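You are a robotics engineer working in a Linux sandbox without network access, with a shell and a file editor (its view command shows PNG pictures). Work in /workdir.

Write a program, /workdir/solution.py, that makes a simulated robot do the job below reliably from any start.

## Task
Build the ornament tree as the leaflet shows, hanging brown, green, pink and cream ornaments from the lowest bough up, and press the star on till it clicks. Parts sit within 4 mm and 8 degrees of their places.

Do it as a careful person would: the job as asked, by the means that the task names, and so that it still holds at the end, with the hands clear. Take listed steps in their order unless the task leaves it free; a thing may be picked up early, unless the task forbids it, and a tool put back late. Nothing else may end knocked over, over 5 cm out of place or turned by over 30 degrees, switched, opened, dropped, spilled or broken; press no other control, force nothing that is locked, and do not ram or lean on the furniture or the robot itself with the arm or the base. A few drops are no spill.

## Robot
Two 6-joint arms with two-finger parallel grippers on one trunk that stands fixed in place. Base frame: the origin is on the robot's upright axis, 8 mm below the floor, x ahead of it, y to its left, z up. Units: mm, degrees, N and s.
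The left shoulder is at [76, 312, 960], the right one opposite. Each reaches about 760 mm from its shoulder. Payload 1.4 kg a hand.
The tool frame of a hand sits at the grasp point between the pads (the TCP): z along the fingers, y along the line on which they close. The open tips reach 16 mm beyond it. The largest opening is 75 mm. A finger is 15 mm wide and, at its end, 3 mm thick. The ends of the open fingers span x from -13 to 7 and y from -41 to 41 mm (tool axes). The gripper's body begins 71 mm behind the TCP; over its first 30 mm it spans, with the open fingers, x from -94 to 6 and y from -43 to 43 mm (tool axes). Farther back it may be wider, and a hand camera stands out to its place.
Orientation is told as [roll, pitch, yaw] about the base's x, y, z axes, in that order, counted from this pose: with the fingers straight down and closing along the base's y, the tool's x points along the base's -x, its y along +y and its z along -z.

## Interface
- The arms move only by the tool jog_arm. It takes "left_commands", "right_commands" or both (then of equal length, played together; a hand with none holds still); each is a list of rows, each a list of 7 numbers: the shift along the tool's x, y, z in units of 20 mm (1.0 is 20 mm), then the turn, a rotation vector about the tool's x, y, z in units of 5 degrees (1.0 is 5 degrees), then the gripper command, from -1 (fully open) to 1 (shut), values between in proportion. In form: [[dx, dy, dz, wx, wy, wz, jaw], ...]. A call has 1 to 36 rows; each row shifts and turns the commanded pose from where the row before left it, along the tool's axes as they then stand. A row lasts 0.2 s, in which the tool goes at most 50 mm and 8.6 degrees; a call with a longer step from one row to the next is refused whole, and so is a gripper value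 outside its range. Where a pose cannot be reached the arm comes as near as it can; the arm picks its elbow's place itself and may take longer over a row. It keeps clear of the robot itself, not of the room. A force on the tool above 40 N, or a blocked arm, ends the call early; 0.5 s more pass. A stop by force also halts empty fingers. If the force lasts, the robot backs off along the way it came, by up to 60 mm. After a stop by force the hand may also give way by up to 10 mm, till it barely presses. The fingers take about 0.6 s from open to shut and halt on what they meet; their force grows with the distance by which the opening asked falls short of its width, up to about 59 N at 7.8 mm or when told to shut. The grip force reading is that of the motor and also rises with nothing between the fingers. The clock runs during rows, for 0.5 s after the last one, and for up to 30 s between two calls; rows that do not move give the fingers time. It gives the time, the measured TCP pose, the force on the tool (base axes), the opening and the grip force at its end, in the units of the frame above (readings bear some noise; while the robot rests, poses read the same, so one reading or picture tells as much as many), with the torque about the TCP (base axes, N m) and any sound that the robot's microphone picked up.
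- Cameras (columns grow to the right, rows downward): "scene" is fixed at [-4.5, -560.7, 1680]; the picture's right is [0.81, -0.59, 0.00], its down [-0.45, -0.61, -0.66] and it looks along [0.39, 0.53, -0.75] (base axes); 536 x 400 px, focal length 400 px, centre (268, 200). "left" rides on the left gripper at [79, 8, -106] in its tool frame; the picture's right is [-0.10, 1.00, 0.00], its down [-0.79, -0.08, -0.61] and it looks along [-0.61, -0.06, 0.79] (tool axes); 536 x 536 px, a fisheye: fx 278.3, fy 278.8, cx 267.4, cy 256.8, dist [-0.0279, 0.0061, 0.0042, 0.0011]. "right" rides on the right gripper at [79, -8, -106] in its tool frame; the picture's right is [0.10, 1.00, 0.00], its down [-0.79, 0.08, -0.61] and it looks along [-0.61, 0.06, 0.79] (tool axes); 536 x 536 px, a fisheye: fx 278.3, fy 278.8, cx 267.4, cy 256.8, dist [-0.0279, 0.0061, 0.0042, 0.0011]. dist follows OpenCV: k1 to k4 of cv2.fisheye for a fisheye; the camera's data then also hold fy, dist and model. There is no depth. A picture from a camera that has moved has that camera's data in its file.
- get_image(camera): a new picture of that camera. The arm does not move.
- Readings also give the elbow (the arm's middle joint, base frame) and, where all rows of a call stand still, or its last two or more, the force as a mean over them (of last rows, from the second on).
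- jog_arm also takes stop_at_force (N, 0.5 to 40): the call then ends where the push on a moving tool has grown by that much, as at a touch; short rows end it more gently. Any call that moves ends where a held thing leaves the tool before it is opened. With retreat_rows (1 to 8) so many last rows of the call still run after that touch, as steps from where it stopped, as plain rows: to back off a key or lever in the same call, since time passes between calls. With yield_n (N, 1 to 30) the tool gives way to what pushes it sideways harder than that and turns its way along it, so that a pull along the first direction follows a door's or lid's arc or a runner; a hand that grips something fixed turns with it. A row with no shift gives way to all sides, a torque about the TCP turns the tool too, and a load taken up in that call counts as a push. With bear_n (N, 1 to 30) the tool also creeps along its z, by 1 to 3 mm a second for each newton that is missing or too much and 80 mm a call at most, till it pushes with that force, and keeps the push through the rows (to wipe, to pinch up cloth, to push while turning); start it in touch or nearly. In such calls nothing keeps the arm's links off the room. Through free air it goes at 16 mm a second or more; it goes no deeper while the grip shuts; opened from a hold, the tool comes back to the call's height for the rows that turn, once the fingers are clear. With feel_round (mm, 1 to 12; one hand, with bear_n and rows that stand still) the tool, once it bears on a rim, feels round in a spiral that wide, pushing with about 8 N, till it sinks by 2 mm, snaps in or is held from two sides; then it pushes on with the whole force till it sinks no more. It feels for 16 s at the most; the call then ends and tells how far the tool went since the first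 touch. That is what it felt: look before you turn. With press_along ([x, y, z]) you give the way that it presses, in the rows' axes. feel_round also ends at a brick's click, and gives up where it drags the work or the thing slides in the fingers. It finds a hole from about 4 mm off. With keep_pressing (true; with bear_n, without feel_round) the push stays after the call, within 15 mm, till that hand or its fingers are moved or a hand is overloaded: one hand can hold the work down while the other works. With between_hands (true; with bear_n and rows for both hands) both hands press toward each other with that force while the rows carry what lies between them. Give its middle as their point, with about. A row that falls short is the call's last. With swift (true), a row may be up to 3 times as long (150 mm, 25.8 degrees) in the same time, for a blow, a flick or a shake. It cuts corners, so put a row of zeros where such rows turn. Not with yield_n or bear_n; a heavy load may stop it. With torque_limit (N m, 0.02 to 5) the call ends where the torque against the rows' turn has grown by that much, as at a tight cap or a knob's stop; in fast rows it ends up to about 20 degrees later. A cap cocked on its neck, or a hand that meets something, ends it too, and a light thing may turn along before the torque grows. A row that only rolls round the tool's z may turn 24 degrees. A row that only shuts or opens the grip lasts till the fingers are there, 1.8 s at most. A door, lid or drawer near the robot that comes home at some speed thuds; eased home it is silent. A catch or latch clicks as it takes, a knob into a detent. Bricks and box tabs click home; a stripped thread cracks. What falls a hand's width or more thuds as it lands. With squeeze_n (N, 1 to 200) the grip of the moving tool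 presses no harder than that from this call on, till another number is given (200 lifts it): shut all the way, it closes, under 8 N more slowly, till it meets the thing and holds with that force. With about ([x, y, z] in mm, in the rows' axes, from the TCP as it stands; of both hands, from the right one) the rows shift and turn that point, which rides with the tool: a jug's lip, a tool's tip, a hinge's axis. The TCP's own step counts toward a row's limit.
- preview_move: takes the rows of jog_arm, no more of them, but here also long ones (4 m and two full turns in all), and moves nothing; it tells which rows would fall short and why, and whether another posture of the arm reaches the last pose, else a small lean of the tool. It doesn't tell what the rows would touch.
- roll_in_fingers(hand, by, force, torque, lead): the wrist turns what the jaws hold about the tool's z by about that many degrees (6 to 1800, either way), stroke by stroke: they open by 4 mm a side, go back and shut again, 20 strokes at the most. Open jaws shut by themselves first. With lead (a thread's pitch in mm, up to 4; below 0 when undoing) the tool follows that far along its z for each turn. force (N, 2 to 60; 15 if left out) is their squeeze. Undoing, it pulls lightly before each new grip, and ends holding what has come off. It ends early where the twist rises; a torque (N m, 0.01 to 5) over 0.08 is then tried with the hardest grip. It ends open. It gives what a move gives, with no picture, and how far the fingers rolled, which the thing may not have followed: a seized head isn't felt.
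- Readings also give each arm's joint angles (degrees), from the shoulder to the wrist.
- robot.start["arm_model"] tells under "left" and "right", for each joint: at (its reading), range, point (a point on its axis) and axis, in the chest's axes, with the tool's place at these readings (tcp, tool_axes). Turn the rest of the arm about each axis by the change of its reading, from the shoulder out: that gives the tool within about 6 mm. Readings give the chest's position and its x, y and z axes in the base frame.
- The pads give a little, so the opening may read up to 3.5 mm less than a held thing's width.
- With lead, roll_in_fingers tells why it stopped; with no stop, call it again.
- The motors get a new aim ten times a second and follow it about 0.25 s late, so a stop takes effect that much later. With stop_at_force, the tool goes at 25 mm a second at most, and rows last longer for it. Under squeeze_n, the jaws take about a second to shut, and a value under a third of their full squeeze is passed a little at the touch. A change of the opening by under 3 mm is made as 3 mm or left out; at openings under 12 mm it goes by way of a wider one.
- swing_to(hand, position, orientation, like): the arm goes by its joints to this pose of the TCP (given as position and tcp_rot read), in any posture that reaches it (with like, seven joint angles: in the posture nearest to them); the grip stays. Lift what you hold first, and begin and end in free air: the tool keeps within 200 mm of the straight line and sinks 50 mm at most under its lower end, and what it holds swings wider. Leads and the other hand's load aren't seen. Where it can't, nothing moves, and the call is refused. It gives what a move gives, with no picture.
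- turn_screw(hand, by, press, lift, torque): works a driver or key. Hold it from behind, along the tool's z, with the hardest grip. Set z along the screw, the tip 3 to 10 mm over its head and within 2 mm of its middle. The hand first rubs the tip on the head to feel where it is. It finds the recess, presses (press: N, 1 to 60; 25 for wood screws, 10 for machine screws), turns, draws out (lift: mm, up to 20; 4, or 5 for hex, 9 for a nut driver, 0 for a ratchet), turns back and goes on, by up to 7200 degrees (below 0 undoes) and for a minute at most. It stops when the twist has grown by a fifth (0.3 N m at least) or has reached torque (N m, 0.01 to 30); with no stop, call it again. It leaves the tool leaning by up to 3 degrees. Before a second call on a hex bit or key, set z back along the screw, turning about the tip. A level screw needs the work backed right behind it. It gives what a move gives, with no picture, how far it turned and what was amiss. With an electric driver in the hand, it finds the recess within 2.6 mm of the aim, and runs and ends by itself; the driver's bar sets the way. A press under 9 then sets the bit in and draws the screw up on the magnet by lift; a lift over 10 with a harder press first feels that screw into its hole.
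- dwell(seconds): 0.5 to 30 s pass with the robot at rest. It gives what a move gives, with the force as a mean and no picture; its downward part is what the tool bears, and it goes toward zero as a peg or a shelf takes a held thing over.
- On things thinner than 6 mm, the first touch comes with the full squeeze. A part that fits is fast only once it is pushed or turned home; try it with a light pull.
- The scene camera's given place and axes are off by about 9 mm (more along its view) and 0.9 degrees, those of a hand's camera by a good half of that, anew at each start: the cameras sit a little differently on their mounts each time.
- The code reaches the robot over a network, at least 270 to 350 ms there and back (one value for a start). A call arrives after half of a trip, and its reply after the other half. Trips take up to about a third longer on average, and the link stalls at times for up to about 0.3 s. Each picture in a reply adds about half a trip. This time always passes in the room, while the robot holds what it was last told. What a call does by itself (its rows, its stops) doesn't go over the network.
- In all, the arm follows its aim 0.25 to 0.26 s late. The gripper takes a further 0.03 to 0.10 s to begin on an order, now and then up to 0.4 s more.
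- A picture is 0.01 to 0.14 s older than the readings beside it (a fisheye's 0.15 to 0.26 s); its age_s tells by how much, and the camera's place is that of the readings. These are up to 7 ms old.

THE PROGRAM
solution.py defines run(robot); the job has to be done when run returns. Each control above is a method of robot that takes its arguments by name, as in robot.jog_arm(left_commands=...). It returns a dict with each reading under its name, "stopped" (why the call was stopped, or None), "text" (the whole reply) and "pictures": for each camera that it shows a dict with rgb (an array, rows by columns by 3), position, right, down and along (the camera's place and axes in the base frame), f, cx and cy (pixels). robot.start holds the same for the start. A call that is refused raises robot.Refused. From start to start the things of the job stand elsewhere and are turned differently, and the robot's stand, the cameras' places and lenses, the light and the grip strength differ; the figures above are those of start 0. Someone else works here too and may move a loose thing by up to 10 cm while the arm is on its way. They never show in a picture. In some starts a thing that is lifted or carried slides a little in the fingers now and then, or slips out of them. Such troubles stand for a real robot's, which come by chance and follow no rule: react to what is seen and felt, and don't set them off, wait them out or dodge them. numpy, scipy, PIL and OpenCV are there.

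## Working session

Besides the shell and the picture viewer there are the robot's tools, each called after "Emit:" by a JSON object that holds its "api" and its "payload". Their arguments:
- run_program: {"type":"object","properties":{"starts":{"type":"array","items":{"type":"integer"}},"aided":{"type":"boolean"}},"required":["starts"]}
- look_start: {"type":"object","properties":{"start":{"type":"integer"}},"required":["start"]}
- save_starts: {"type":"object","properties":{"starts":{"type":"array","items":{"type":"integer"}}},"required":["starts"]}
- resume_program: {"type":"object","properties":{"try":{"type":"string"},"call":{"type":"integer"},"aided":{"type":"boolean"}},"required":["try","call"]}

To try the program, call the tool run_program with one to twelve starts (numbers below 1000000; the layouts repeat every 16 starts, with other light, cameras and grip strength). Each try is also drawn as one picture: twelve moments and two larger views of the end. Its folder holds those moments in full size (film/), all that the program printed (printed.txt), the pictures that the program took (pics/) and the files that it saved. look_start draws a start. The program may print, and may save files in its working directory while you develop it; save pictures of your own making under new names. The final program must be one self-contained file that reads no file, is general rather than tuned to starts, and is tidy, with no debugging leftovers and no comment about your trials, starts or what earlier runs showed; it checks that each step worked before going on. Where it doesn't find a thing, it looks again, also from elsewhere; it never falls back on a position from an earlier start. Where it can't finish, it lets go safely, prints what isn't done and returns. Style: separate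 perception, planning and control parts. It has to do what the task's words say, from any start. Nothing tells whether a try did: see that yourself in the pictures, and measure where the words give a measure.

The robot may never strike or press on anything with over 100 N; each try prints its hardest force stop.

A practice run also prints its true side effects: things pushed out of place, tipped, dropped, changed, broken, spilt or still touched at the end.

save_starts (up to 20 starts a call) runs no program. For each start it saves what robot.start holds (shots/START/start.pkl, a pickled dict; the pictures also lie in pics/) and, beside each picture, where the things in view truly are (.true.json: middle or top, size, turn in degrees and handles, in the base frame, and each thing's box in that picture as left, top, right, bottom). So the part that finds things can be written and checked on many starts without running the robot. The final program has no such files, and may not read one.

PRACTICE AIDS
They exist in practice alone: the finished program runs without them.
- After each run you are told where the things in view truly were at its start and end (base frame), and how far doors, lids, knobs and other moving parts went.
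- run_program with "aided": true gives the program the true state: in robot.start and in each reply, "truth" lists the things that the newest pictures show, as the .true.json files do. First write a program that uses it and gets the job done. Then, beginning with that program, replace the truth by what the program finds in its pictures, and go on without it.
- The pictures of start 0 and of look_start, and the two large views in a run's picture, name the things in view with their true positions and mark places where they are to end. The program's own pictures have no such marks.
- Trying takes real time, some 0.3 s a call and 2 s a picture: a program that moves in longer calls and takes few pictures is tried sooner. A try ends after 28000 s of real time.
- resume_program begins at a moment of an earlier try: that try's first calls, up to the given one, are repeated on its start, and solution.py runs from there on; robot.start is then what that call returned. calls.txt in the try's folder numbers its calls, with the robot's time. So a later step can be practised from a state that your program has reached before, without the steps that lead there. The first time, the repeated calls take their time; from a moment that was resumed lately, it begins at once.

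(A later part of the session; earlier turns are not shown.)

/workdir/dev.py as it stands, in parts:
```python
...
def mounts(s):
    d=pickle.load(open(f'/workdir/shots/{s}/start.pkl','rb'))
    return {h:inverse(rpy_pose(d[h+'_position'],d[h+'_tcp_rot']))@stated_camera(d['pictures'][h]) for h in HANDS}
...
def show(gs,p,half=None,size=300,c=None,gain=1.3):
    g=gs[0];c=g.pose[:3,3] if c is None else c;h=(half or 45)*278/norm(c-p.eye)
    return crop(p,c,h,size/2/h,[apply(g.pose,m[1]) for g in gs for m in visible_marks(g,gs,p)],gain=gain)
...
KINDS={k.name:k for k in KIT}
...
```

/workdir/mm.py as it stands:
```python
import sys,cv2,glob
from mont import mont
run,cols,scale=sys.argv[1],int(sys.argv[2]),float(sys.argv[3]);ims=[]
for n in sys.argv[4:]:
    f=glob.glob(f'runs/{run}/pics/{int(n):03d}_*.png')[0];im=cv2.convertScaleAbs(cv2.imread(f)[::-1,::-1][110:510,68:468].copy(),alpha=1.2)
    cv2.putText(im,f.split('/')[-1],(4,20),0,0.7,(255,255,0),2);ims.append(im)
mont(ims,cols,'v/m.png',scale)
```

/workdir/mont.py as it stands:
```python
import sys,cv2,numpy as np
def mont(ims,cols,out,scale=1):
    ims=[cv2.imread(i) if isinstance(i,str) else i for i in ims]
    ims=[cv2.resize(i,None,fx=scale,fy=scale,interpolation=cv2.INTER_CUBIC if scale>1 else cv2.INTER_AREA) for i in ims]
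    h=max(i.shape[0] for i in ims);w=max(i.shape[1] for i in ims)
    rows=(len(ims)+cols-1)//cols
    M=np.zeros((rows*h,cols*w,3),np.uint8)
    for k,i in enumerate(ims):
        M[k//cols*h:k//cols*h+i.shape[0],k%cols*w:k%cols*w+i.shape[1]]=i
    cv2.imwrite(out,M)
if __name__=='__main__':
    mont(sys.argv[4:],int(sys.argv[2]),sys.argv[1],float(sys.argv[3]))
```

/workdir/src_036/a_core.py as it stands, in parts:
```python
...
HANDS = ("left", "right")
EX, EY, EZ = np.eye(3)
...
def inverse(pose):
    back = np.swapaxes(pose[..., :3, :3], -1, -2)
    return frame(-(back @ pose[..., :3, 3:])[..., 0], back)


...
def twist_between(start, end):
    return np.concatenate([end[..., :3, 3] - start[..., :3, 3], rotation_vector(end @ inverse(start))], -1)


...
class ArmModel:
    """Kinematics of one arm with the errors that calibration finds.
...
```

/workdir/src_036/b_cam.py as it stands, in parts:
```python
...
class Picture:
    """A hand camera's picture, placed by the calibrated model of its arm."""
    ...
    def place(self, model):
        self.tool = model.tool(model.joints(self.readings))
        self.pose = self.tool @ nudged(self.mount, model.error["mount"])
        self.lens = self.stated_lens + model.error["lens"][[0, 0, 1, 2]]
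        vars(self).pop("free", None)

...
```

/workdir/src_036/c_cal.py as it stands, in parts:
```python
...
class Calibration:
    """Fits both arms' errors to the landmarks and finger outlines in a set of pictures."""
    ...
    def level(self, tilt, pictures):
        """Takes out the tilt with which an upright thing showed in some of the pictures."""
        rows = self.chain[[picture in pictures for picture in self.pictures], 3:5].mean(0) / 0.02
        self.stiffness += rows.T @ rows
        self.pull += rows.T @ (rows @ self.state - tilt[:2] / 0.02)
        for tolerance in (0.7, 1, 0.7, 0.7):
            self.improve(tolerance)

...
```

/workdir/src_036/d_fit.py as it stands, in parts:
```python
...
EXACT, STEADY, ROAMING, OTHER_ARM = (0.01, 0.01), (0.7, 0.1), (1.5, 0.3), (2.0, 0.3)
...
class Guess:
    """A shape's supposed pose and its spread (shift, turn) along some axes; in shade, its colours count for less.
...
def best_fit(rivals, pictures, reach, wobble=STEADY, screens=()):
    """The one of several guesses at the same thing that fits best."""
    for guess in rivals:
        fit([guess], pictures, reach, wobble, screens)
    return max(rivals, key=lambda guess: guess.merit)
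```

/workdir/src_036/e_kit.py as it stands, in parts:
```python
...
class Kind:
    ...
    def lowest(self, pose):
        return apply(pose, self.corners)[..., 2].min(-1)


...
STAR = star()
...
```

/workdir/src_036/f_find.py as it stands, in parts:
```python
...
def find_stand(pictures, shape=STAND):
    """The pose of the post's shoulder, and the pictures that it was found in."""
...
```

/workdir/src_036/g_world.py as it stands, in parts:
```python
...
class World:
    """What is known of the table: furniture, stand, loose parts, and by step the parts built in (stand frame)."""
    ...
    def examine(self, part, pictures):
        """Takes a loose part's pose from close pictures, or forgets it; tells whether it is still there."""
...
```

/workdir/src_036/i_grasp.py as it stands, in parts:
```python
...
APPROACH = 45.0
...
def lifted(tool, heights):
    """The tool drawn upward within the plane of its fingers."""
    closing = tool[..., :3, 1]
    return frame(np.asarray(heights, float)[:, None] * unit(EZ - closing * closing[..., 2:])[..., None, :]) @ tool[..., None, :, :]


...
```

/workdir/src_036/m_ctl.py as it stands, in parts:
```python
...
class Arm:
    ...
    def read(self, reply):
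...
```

View /workdir/v/m.png

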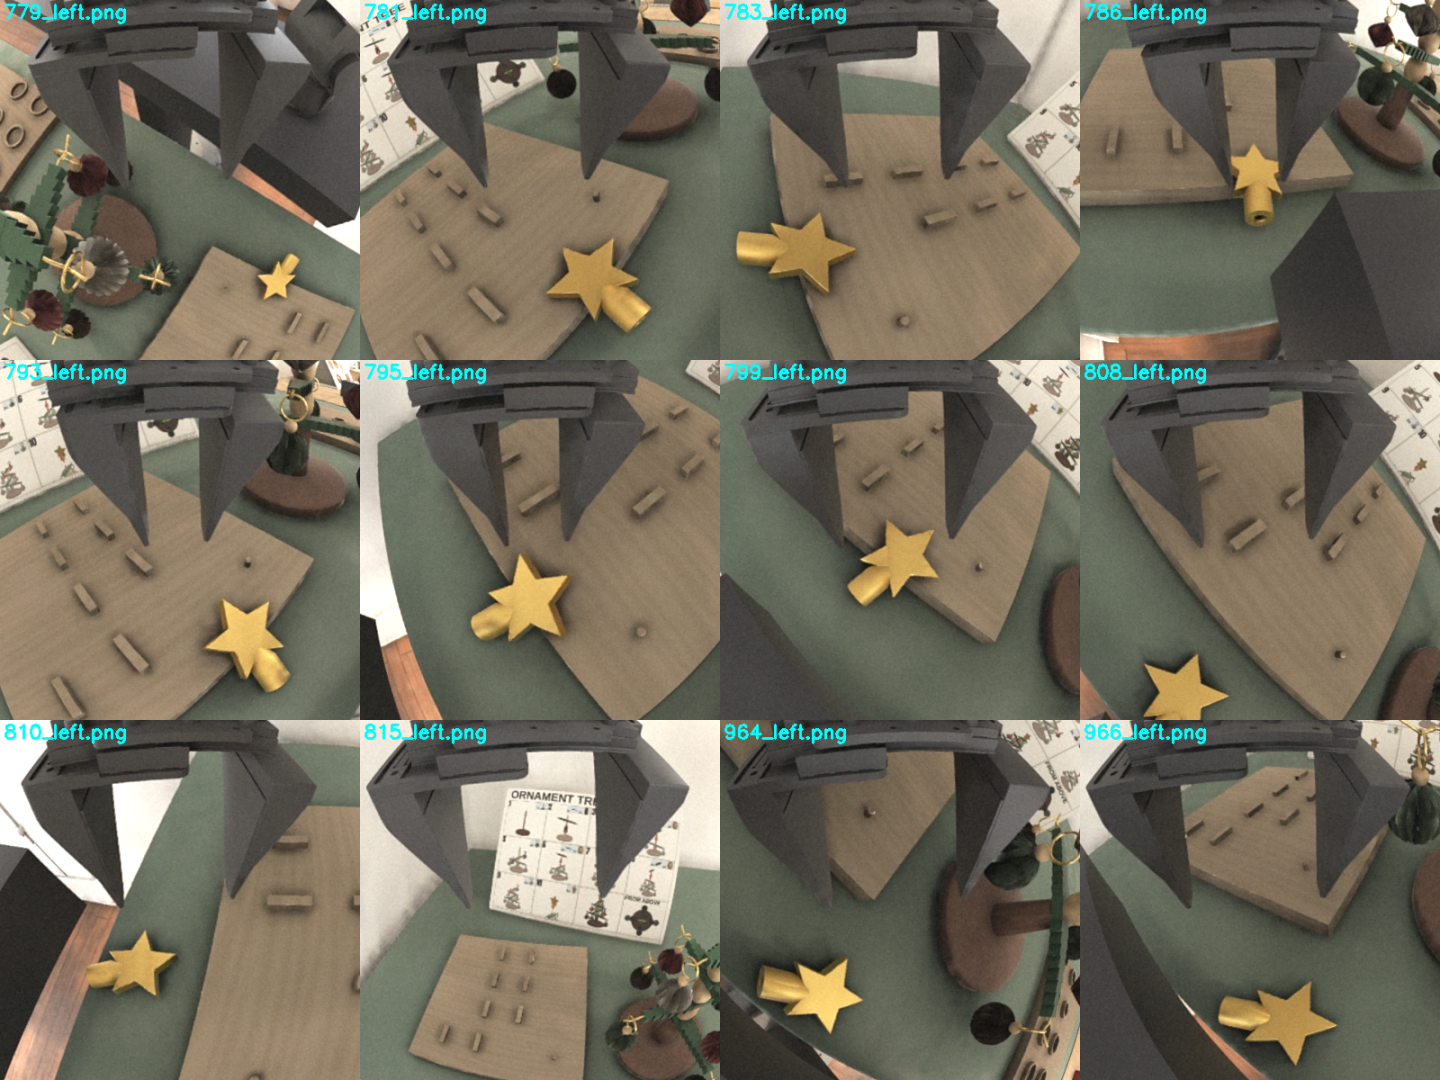

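```bash
cd /workdir && grep -n "class Picture" -A32 src/b_cam.py; grep -n "def models_of" -A6 dev.py; cat > rb.py <<'EOF'
exec(open('dev.py').read())
def names(run): return sorted(glob.glob(f'/workdir/runs/{run}/pics/*.png'),key=lambda f:int(f.split('/')[-1].split('_')[0]))
def data(f):
    d=json.load(open(f[:-4]+'.json'));d['rgb']=cv2.imread(f)[...,::-1].copy();return d
MT=mounts(0)
def Q(run,n,M,opening=75.):
    f=glob.glob(f'/workdir/runs/{run}/pics/{n:03d}_*.png')[0];h=f[:-4].split('_')[-1];return Picture(h,data(f),MT[h],opening,M[h])
def load(run):
    W,E=pickle.load(open(f'/workdir/cal/r{run}.pkl','rb'))
    for p in W.loose: p.kind=KINDS[p.kind.name]
    return W,{h:ArmModel(h,E[h]) for h in HANDS}
if __name__=='__main__' and sys.argv[0]=='rb.py':
    run=sys.argv[1];N=[int(f.split('/')[-1].split('_')[0]) for f in names(run) if 'scene' not in f];N=[n for n in N if n>0][:22];print(N)
    M={h:ArmModel(h) for h in HANDS};A=[Q(run,n,{h:ArmModel(h) for h in HANDS}) for n in N]
    c=Calibration(A,M);st,v=find_stand(A);c.level(np.degrees(np.cross(EZ,st[:3,2])),v)
    W=World(A,c.cloud,find_stand(A)[0]);pickle.dump((W,{h:M[h].errors for h in HANDS}),open(f'cal/r{run}.pkl','wb'))
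    print(run,W.stand[:3,3],W.height,[(p.kind.name,p.place.round()) for p in W.loose])
EOF
(timeout 400 python3 rb.py 036_start94 > o1 2>&1 &) ; (timeout 400 python3 rb.py 036_start86 > o2 2>&1 &); ls runs/036_start86/pics | grep png | sort -n | head -170 | tail -145 | sed 's/_left.png/l/;s/_right.png/r/' | tr '\n' ' '; sleep 4; cat o1 o2
```

```text
70:class Picture:
71-    """A hand camera's picture, placed by the calibrated model of its arm."""
72-
73-    def __init__(self, hand, data, mount, opening, model):
74-        self.hand, self.mount, self.opening = hand, mount, opening
75-        self.rgb = np.ascontiguousarray(data["rgb"], np.uint8)
76-        self.stated_lens = np.array([data["f"], data["fy"], data["cx"], data["cy"]])
77-        self.distortion = np.r_[np.asarray(data["dist"])[::-1], 1]
78-        self.readings = ArmModel(hand).solve(stated_camera(data) @ inverse(mount))
79-        self.place(model)
80-
81-    def place(self, model):
82-        self.tool = model.tool(model.joints(self.readings))
83-        self.pose = self.tool @ nudged(self.mount, model.error["mount"])
84-        self.lens = self.stated_lens + model.error["lens"][[0, 0, 1, 2]]
85-        vars(self).pop("free", None)
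86-
87-    def move_to(self, pose):
88-        self.tool, self.pose = pose @ inverse(self.pose) @ self.tool, pose
89-
90-    def twin(self):
91-        """A copy that shares the image data and may be moved by itself."""
92-        twin = copy.copy(self)
93-        twin.free, twin.colours, twin.likeness = self.free, self.colours, self.likeness
94-        return twin
95-
96-    @property
97-    def eye(self):
98-        return self.pose[:3, 3]
99-
100-    def project(self, points):
101-        local = (points - self.eye) @ self.pose[:3, :3]
102-        off_axis = norm(local[..., :2]) + 1e-9
107:def models_of(run):
108-    M={}
109-    for k in range(24,200):
110-        p=P(run,k);M[p.hand]=ArmModel(p.hand,p.errors)
111-        if len(M)==2: return [M[h] for h in HANDS]
112-def placed(run):
113-    M=dict(zip(HANDS,models_of(run)));A=survey_pics(run,22)
072l 074l 077l 079l 083r 085r 089r 098r 099l 101r 102l 104r 105l 110r 111l 119l 121l 123l 126l 128l 130l 133l 135l 139l 148l 149r 151l 152r 161r 162l 165r 166l 168r 169l 173r 174l 182l 184l 187l 189l 191l 193l 195l 198l 200l 202l 207l 209l 212l 214l 216l 218l 220l 222l 224l 227l 229l 233r 235r 237r 239r 241r 244r 246r 248r 250r 252r 254r 258l 260l 264l 266l 268l 270l 272l 274l 277l 279l 281l 283l 285l 289r 291r 293r 296r 298r 300r 302r 304r 306r 308r 310r 314l 316l 319l 329l 330r 335l 336r 342l 343r 346l 347r 358r 359l 363r 364l 368r 369l 371r 372l 374r 375l 377r 378l 380r 381l 404r 405l 408r 409l 411r 412l 414r 415l 420r 421l 424r 425l 427r 428l 430r 431l 433r 434l 438r 439l 447l 449l 451l 453l 456l 465l 466r 468l 
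```

```bash
cd /workdir && python3 mm.py 036_start86 5 0.75 161 162 168 169 173 174 182 184 187 189 191 193 195 198 200 202 207 209 227 229; cat o1 o2
```

```text
(no output)
```

View /workdir/v/m.png

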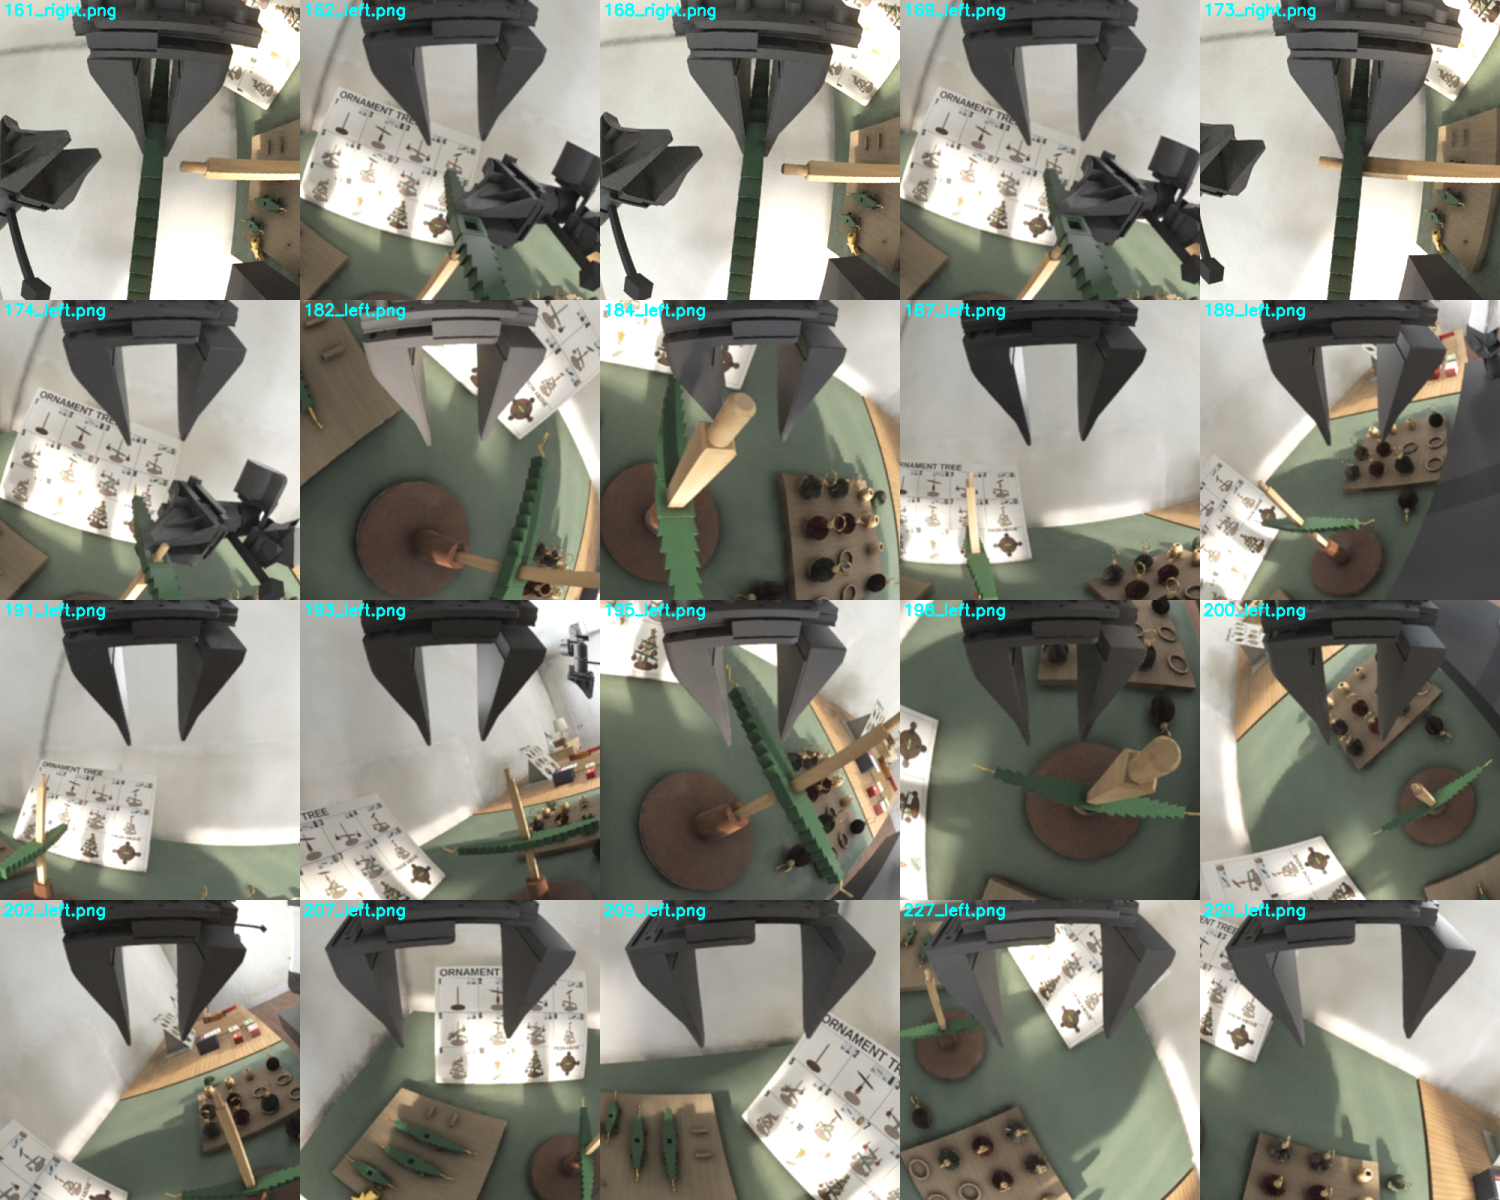

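```bash
cd /workdir; cat o1 o2; sed -n 120,211p src/d_fit.py; grep -n "def settle" -A28 src/f_find.py; sed -n 1,30p src/e_kit.py; sed -n 129,150p src/e_kit.py; grep -n "ROBOT_BODY =" -A4 src/*.py; cat > t76.py <<'EOF'
exec(open('rb.py').read())
run='036_start94';W,M=load(run);ims=[]
part=[p for p in W.loose if p.kind is STAR][0];print(W.height,part.place,part.pose[:3,2])
for ns,op,sn,so in (((781,783),60,786,31),((793,795),31,799,61)):
    ps=[Q(run,n,M,op) for n in ns];print(W.examine(part,ps),part.place,part.pose[:3,2],part.pose[:3,1],'low',STAR.lowest(part.pose))
    g=Guess(STAR.shape,part.pose);ims+=[show([g],p,55) for p in ps]
    p=Q(run,sn,M,so);g=best_fit([Guess(STAR.shape, part.pose, (2.5, 2.5, 1, 0.5, 0.5, 1))],[p],6,EXACT);print(g.merit,twist_between(part.pose,g.pose));ims.append(show([g],p,55))
    t=inverse(part.pose)@lifted(p.tool,[-APPROACH])[0];print('tool in star\n',t)
mont(ims,3,'v/m.png',1.3)
EOF
timeout 200 python3 t76.py
```

```text
[10, 13, 15, 18, 20, 23, 25, 28, 31, 34, 36, 41, 44, 46, 49, 51, 54, 56, 59, 62, 65, 67]
036_start94 [369.23 199.27 979.51] 738.5141525890867 [('star', array([252., 420., 762.])), ('bead', array([ 373., -220.,  775.])), ('bead', array([ 502., -202.,  775.])), ('bead', array([ 437., -211.,  775.])), ('longest bough', array([478., 486., 771.])), ('long bough', array([416., 477., 771.])), ('short bough', array([354., 467., 771.])), ('shortest bough', array([282., 512., 772.])), ('trunk', array([ 281., -203.,  790.])), ('cream drop', array([493., -26., 778.])), ('cream drop', array([ 504., -105.,  778.])), ('pink drop', array([ 431., -115.,  777.])), ('pink drop', array([420., -36., 777.])), ('green ball', array([ 484., -297.,  758.])), ('green ball', array([346., -46., 778.])), ('brown ball', array([273., -57., 779.])), ('brown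 ball', array([225.,  34., 762.]))]
[9, 11, 14, 16, 19, 21, 24, 26, 30, 33, 35, 40, 43, 45, 48, 50, 53, 55, 58, 61, 64, 66]
036_start86 [332.31 205.02 977.26] 736.2562582809516 [('star', array([164., 519., 768.])), ('bead', array([ 341., -224.,  772.])), ('bead', array([ 404., -210.,  771.])), ('bead', array([ 467., -197.,  772.])), ('longest bough', array([344., 486., 759.])), ('short bough', array([278., 486., 767.])), ('shortest bough', array([219., 546., 767.])), ('trunk', array([ 334., -173.,  789.])), ('cream drop', array([445., -22., 777.])), ('cream drop', array([ 463., -100.,  776.])), ('pink drop', array([ 391., -116.,  775.])), ('pink drop', array([373., -38., 774.])), ('green ball', array([301., -54., 777.])), ('green ball', array([ 483., -295.,  759.])), ('brown ball', array([ 259., -229.,  776.])), ('brown ball', array([260.,  34., 758.]))]
    """Offset (in pixels) and strength of the best edge or wire within reach on each search line."""
    half = np.clip(1.2 * scale + 1.3, 2, 10)
    span = int(2 * reach + 2 * half) + 8
    offsets = np.arange(-span, span + 1) / 2
    lines = pixels[:, None] + across[:, None] * offsets[:, None]
    aside = across[:, None, ::-1] * [0.7, -0.7]
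    colours = (sample(picture.colours, lines + aside) + sample(picture.colours, lines - aside)) / 2

    def at(values, offset):
        return np.roll(values, -round(2 * offset), 1)

    if material == "wire":
        yellow = ndimage.gaussian_filter1d(colours @ YELLOW, max(scale, 0.8), 1)
        response = yellow - (at(yellow, half) + at(yellow, -half)) / 2
        rise = np.maximum(yellow - np.maximum(at(yellow, half), at(yellow, -half)), 0)
        strength = rise ** 2 / (rise ** 2 + 0.07 ** 2)
    else:
        step = at(colours, 1) - at(colours, -1)
        response = norm(step - 0.55 * step.mean(-1, keepdims=True))
        contrast = response / (colours.mean(-1) + 0.5)
        strength = contrast ** 2 / (contrast ** 2 + 0.05 ** 2)
    if material in MATERIALS:
        like = sample(picture.likeness[material], lines) / 255
        inside, outside = (at(like, -1.5) + at(like, -2.5)) / 2, (at(like, 2) + at(like, 3)) / 2
        strength *= np.sqrt(np.maximum(inside, shade)) * (step.sum(-1) > 0 if material == "hole" else 1 - 0.75 * outside)
    free = sample(picture.free, lines) > 0
    before, after = at(response, -0.5), at(response, 0.5)
    strength *= (response > before) & (response >= after) & at(free, 2.5) & at(free, -2.5) & (abs(offsets) <= reach)
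    best = np.arange(len(pixels)), (strength * np.exp(-(offsets / reach) ** 2)).argmax(1)
    shift = (after - before)[best] / (4 * (2 * response - before - after)[best] + 1e-9)
    return offsets[best[1]] + np.clip(shift, -0.25, 0.25), strength[best]


def fit(guesses, pictures, reach, wobble=STEADY, screens=()):
    """Moves the guesses till their lines lie on those of the pictures; gives each picture's corrected pose."""
    first, starts = 6 * len(guesses), [guess.pose for guess in guesses]
    swell = first + 6 * len(pictures)
    # The state holds a twist for each guess and each picture, and by how much blur swells each outline.
    spreads = [*(guess.spread for guess in guesses), np.broadcast_to(wobble, (len(pictures), 2)).repeat(3),
               [0.1] * len(guesses) * len(pictures)]
    stiffness = np.diag(np.concatenate(spreads) ** -2.0)
    axes = linalg.block_diag(*(guess.axes for guess in guesses for _ in range(2)))
    stiffness[:first, :first] = axes @ stiffness[:first, :first] @ axes.T
    state, views = np.zeros(len(stiffness)), [picture.twin() for picture in pictures]
    reaches = np.repeat(np.geomspace(reach, 1.0, 2 + int(np.log2(reach))), 3)
    for round_, reach in enumerate(reaches):
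        if round_ % 3 == 0:
            marks = [(g, v, *mark) for g, guess in enumerate(guesses) for v, view in enumerate(views)
                     for mark in visible_marks(guess, [*guesses, *screens], view)]
        normal, slope = stiffness.copy(), -stiffness @ state
        tally = [{} for _ in guesses]
        for g, v, material, points, outward in marks:
            pose, view = guesses[g].pose, views[v]
            places = apply(pose, points)
            pixels, by_place, by_camera = pixel_slopes(view, places)
            along = (by_place @ np.cross(outward @ pose[:3, :3].T, places - view.eye)[..., None])[..., 0]
            across = unit(along[:, ::-1] * [-1, 1])
            scales = view.lens[0] / norm(places - view.eye)
            scale = np.median(scales)
            within = np.clip(reach * scale, 2.0, 40)
            miss, strength = find_lines(view, material, guesses[g].shade, pixels, across, scale, within)
            rows = np.zeros((len(miss), len(state)))
            by_shift = (across[:, None] @ by_place)[:, 0]
            rows[:, 6 * g:6 * g + 6] = np.hstack([by_shift, np.cross(np.radians(places - pose[:3, 3]), by_shift)])
            rows[:, first + 6 * v:first + 6 * v + 6] = (across[:, None] @ by_camera)[:, 0, :6]
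            rows[:, swell + g * len(views) + v] = material not in ("wire", "hole", "edge")
            noise = np.hypot(0.65, ROUGHNESS.get(material, 0.15) * scales)
            weight = strength / (1 + (miss / np.maximum(within / 3, noise)) ** 2) / noise ** 2
            normal += rows.T @ (rows * weight[:, None])
            slope += rows.T @ (weight * miss)
            hits = (strength > 0.25) * np.exp(-0.3 * (miss / noise) ** 2)
            tally[g][material] = tally[g].get(material, 0) + np.array([hits.sum(), len(hits)])
        state += np.linalg.solve(normal, slope)
        for g, guess in enumerate(guesses):
            guess.pose = nudged(starts[g], state[6 * g:6 * g + 6])
        for v, view in enumerate(views):
            view.move_to(nudged(pictures[v].pose, state[first + 6 * v:first + 6 * v + 6]))
        state[swell:] = 0
    for g, guess in enumerate(guesses):
        hits, count = sum(tally[g].values(), np.array([0, 5]))
        guess.support, guess.evidence = hits / count, hits - 0.3 * count
        guess.seen = {material: hits / (count + 3) for material, (hits, count) in tally[g].items() if material != "edge"}
    return views


def best_fit(rivals, pictures, reach, wobble=STEADY, screens=()):
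    """The one of several guesses at the same thing that fits best."""
    for guess in rivals:
        fit([guess], pictures, reach, wobble, screens)
    return max(rivals, key=lambda guess: guess.merit)


164:def settle(kind, pictures, place, floors):
165-    """The best fit of a part that rests near a place, with its merit."""
166-    best, views = (0.0, None), showing(pictures, place + mirrored((15, 15, 10)), 6)
167-    if not views:
168-        return best
169-    space = ColourSpace(kind, views, place, floors)
170-    poses = np.concatenate([space.resting(rests) for rests in kind.rests])
171-    match = space(poses)
172-    for k in np.argsort(-match)[:np.count_nonzero(match > max(0.55 * match.max(), 0.08))]:
173-        guess = Guess(kind.shape, poses[k], (5, 5, 4, 8, 8, 12))
174-        fit([guess], views[:4], 5)
175-        merit = guess.merit * min(space(guess.pose) / 0.4, 1) ** 0.5
176-        best = max(best, (merit, guess), key=lambda option: option[0])
177-        if not 0.12 < best[0] < 0.85:
178-            break
179-    return best
180-
181-
182-def find_parts(kind, pictures, table, floors, taken, count):
183-    """Fits of a kind of part on the table, away from the blocks taken: (merit, guess), the best first."""
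184-    scores, thickness = [], -kind.lowest(kind.rests).max()
185-    for floor in floors:
186-        grid = plane_grid((430, 100), (330, 720), floor + thickness)
187-        wanted = np.all([table.distance(grid - 100 * EZ) < 10] + [block.distance(grid) > 0 for block in taken], 0)
188-        level = votes(pictures, kind.material, grid) ** 2 * wanted
189-        scores.append(blobs(level, 9, 26))
190-        if kind.turned:
191-            # In warm light a board takes on the colour of the parts; their holes still stand out.
192-            holes = blobs(votes(pictures, "pit", grid + (kind.height - thickness) * EZ), 3, 9)
# =============================================================================
# Perception: the kit
# =============================================================================

POST, PIN, DISC, DOME, BOARD, RAIL = 225.0, 16.0, 16.0, 5.5, 18.0, 8.0
ORNAMENT, RING_HEIGHT, RING_HALF = 44.0, 42.0, (0.0, 11.05, 11.7)
# A hook's root, dip and tip, from the end of the bough.
HOOK = np.array([[0, 0, 4.4], [13.4, 0, -1], [27, 0, 7]])
STAR_TUBE = 44.0
# How far a bough can turn and tip on the post.
PLAY, TIPPING = 3.0, 2.4
SEAT, SEAT_ROWS, SEAT_COLUMNS = 8.0, (-111, -37, 37, 111), (90, 10)
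RAILS = [(x, y + dy, (BOARD + RAIL) / 2) for x, y in ((99, 0), (36, 0), (-27, 0), (-90, 55)) for dy in (28, -28)]
BOARD_HALF = (141.0, 136.0, BOARD / 2)
LEAFLET = (430.0, 330.0)


def circle(radius, count=24):
    return radius * rotation(np.linspace(0, 360, count + 1)[:, None] * EZ)[:, :, 0]


def lathe(*profile):
    return np.concatenate([circle(1.005 * radius) + height * EZ for radius, height in profile])


def globe(radius, height=0.0):
    return lathe(*((radius * np.cos(a), height + radius * np.sin(a)) for a in np.radians(np.linspace(-89, 89, 9))))


def mirrored(*corners):
def star():
    kite = np.array([(x, y, z) for y in (4.9, -4.9) for x, z in ((0, 30), (8.2, 11.3), (-8.2, 11.3), (0, -14))])
    solids = [Solid("gold", apply(turn(EY, 72 * k), kite)) for k in range(5)]
    solids.append(Solid("gold", lathe((4.8, -8), (9.9, -20), (9.9, -STAR_TUBE))))
    points = [turn(EY, 72 * k) @ frame(19 * EZ) for k in range(5)]
    blocks = [drum(10, -STAR_TUBE, -10), drum(15, -5, 5).carried(turn(EX, 90)), *(Block(pose, (2, 3, 7), 2) for pose in points)]
    spheres = [(0, 0, -35, 10.5), (0, 0, -22, 10), (0, 0, 0, 8), *((*apply(pose, 5 * EZ), 6) for pose in points)]
    return Kind("star", "star", Shape(solids, holes=[circle(3.7) - (STAR_TUBE - 1) * EZ]), blocks, np.array(spheres),
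                turn(EZ, [0, 180]), leaning((55, 75, 95, 115), (55, 75, 90, 90, 105, 125)))


QUARTERS = turn(EZ, [0, 90, 180, 270])
STAND = Shape([Solid("wood", mirrored((5, 5, POST / 2)) - POST / 2 * EZ), Solid("wood", lathe((3.45, 0), (3.45, PIN))),
               Solid("walnut", lathe((22, DOME - POST), (77, -POST), (80, -POST - 3), (80, -POST - 12)))],
              creases=list(apply(QUARTERS, np.array([[5, 5, -POST], [5, 5, -3]]))))
STAND_BLOCKS = [drum(7, -POST, PIN), drum(80, -POST - DISC, -POST), drum(55, -POST, DOME - POST)]
TRUNK = Kind("trunk", "trunk", Shape([Solid("walnut", lathe((19, -32.5), (13.9, 32.5)))], holes=square_holes(32.5)),
             [drum(19, -32.5, -10), drum(17.3, -10, 10), drum(15.8, 10, 32.5)],
             np.array([(0, 0, -15, 19), (0, 0, 0, 17), (0, 0, 18, 16.0)]), QUARTERS, leaning((0, 94.5, 180), range(0, 90, 10)), 65.0)
BARREL = lathe(*((r, sign * z) for sign in (1, -1) for r, z in ((15.4, 0), (14.9, 6), (13.4, 12), (10.2, 17.6))))
BEAD = Kind("bead", "bead", Shape([Solid("wood", BARREL)], holes=square_holes(17.5)), [drum(15.5, -17.5, 17.5, 6)],
            np.array([(0, 0, 3, 15.5), (0, 0, -3, 15.5)]), np.concatenate([QUARTERS, QUARTERS @ turn(EX, 180)]),
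src/h_plan.py:5:ROBOT_BODY = [replace(block, radius=8) for block in (
src/h_plan.py-6-    box((-150, -432, 793), (154, 432, 852)), box((-150, -50, 850), (-18, 50, 1750)),
src/h_plan.py-7-    *(Block(frame([60, y, 935]), (57, 57, 90), cylinder=True) for y in (300, -300)))]
src/h_plan.py-8-UNEXPLORED = [box((230, -900, 600), (1200, 900, 1022)), box((560, -900, 600), (1200, 900, 1110)),
src/h_plan.py-9-              box((100, 570, 600), (1200, 900, 1600))]
738.5141525890867 [252.33 420.08 761.57] [ 1.   -0.07  0.03]
True [253.96 420.99 760.54] [ 1.   -0.06 -0.01] [ 0.01 -0.02  1.  ] low 750.7805178590778
0.8004255940820751 [ 1.33 -1.2   0.8  -0.13 -0.02 -0.06]
tool in star
 [[ -0.05   0.96  -0.26   2.62]
 [ -0.16  -0.26  -0.95   9.82]
 [ -0.99  -0.     0.17 -40.3 ]
 [  0.     0.     0.     1.  ]]
True [252.32 416.45 763.77] [ 0.92 -0.04  0.39] [-0.39 -0.06  0.92] low 737.6661382847223
0.8164257041210761 [ 1.07  1.4  -0.21  0.05 -0.04  0.12]
tool in star
 [[-0.75  0.58 -0.31  5.89]
 [ 0.39  0.   -0.92  9.51]
 [-0.54 -0.81 -0.23 -1.82]
 [ 0.    0.    0.    1.  ]]
```

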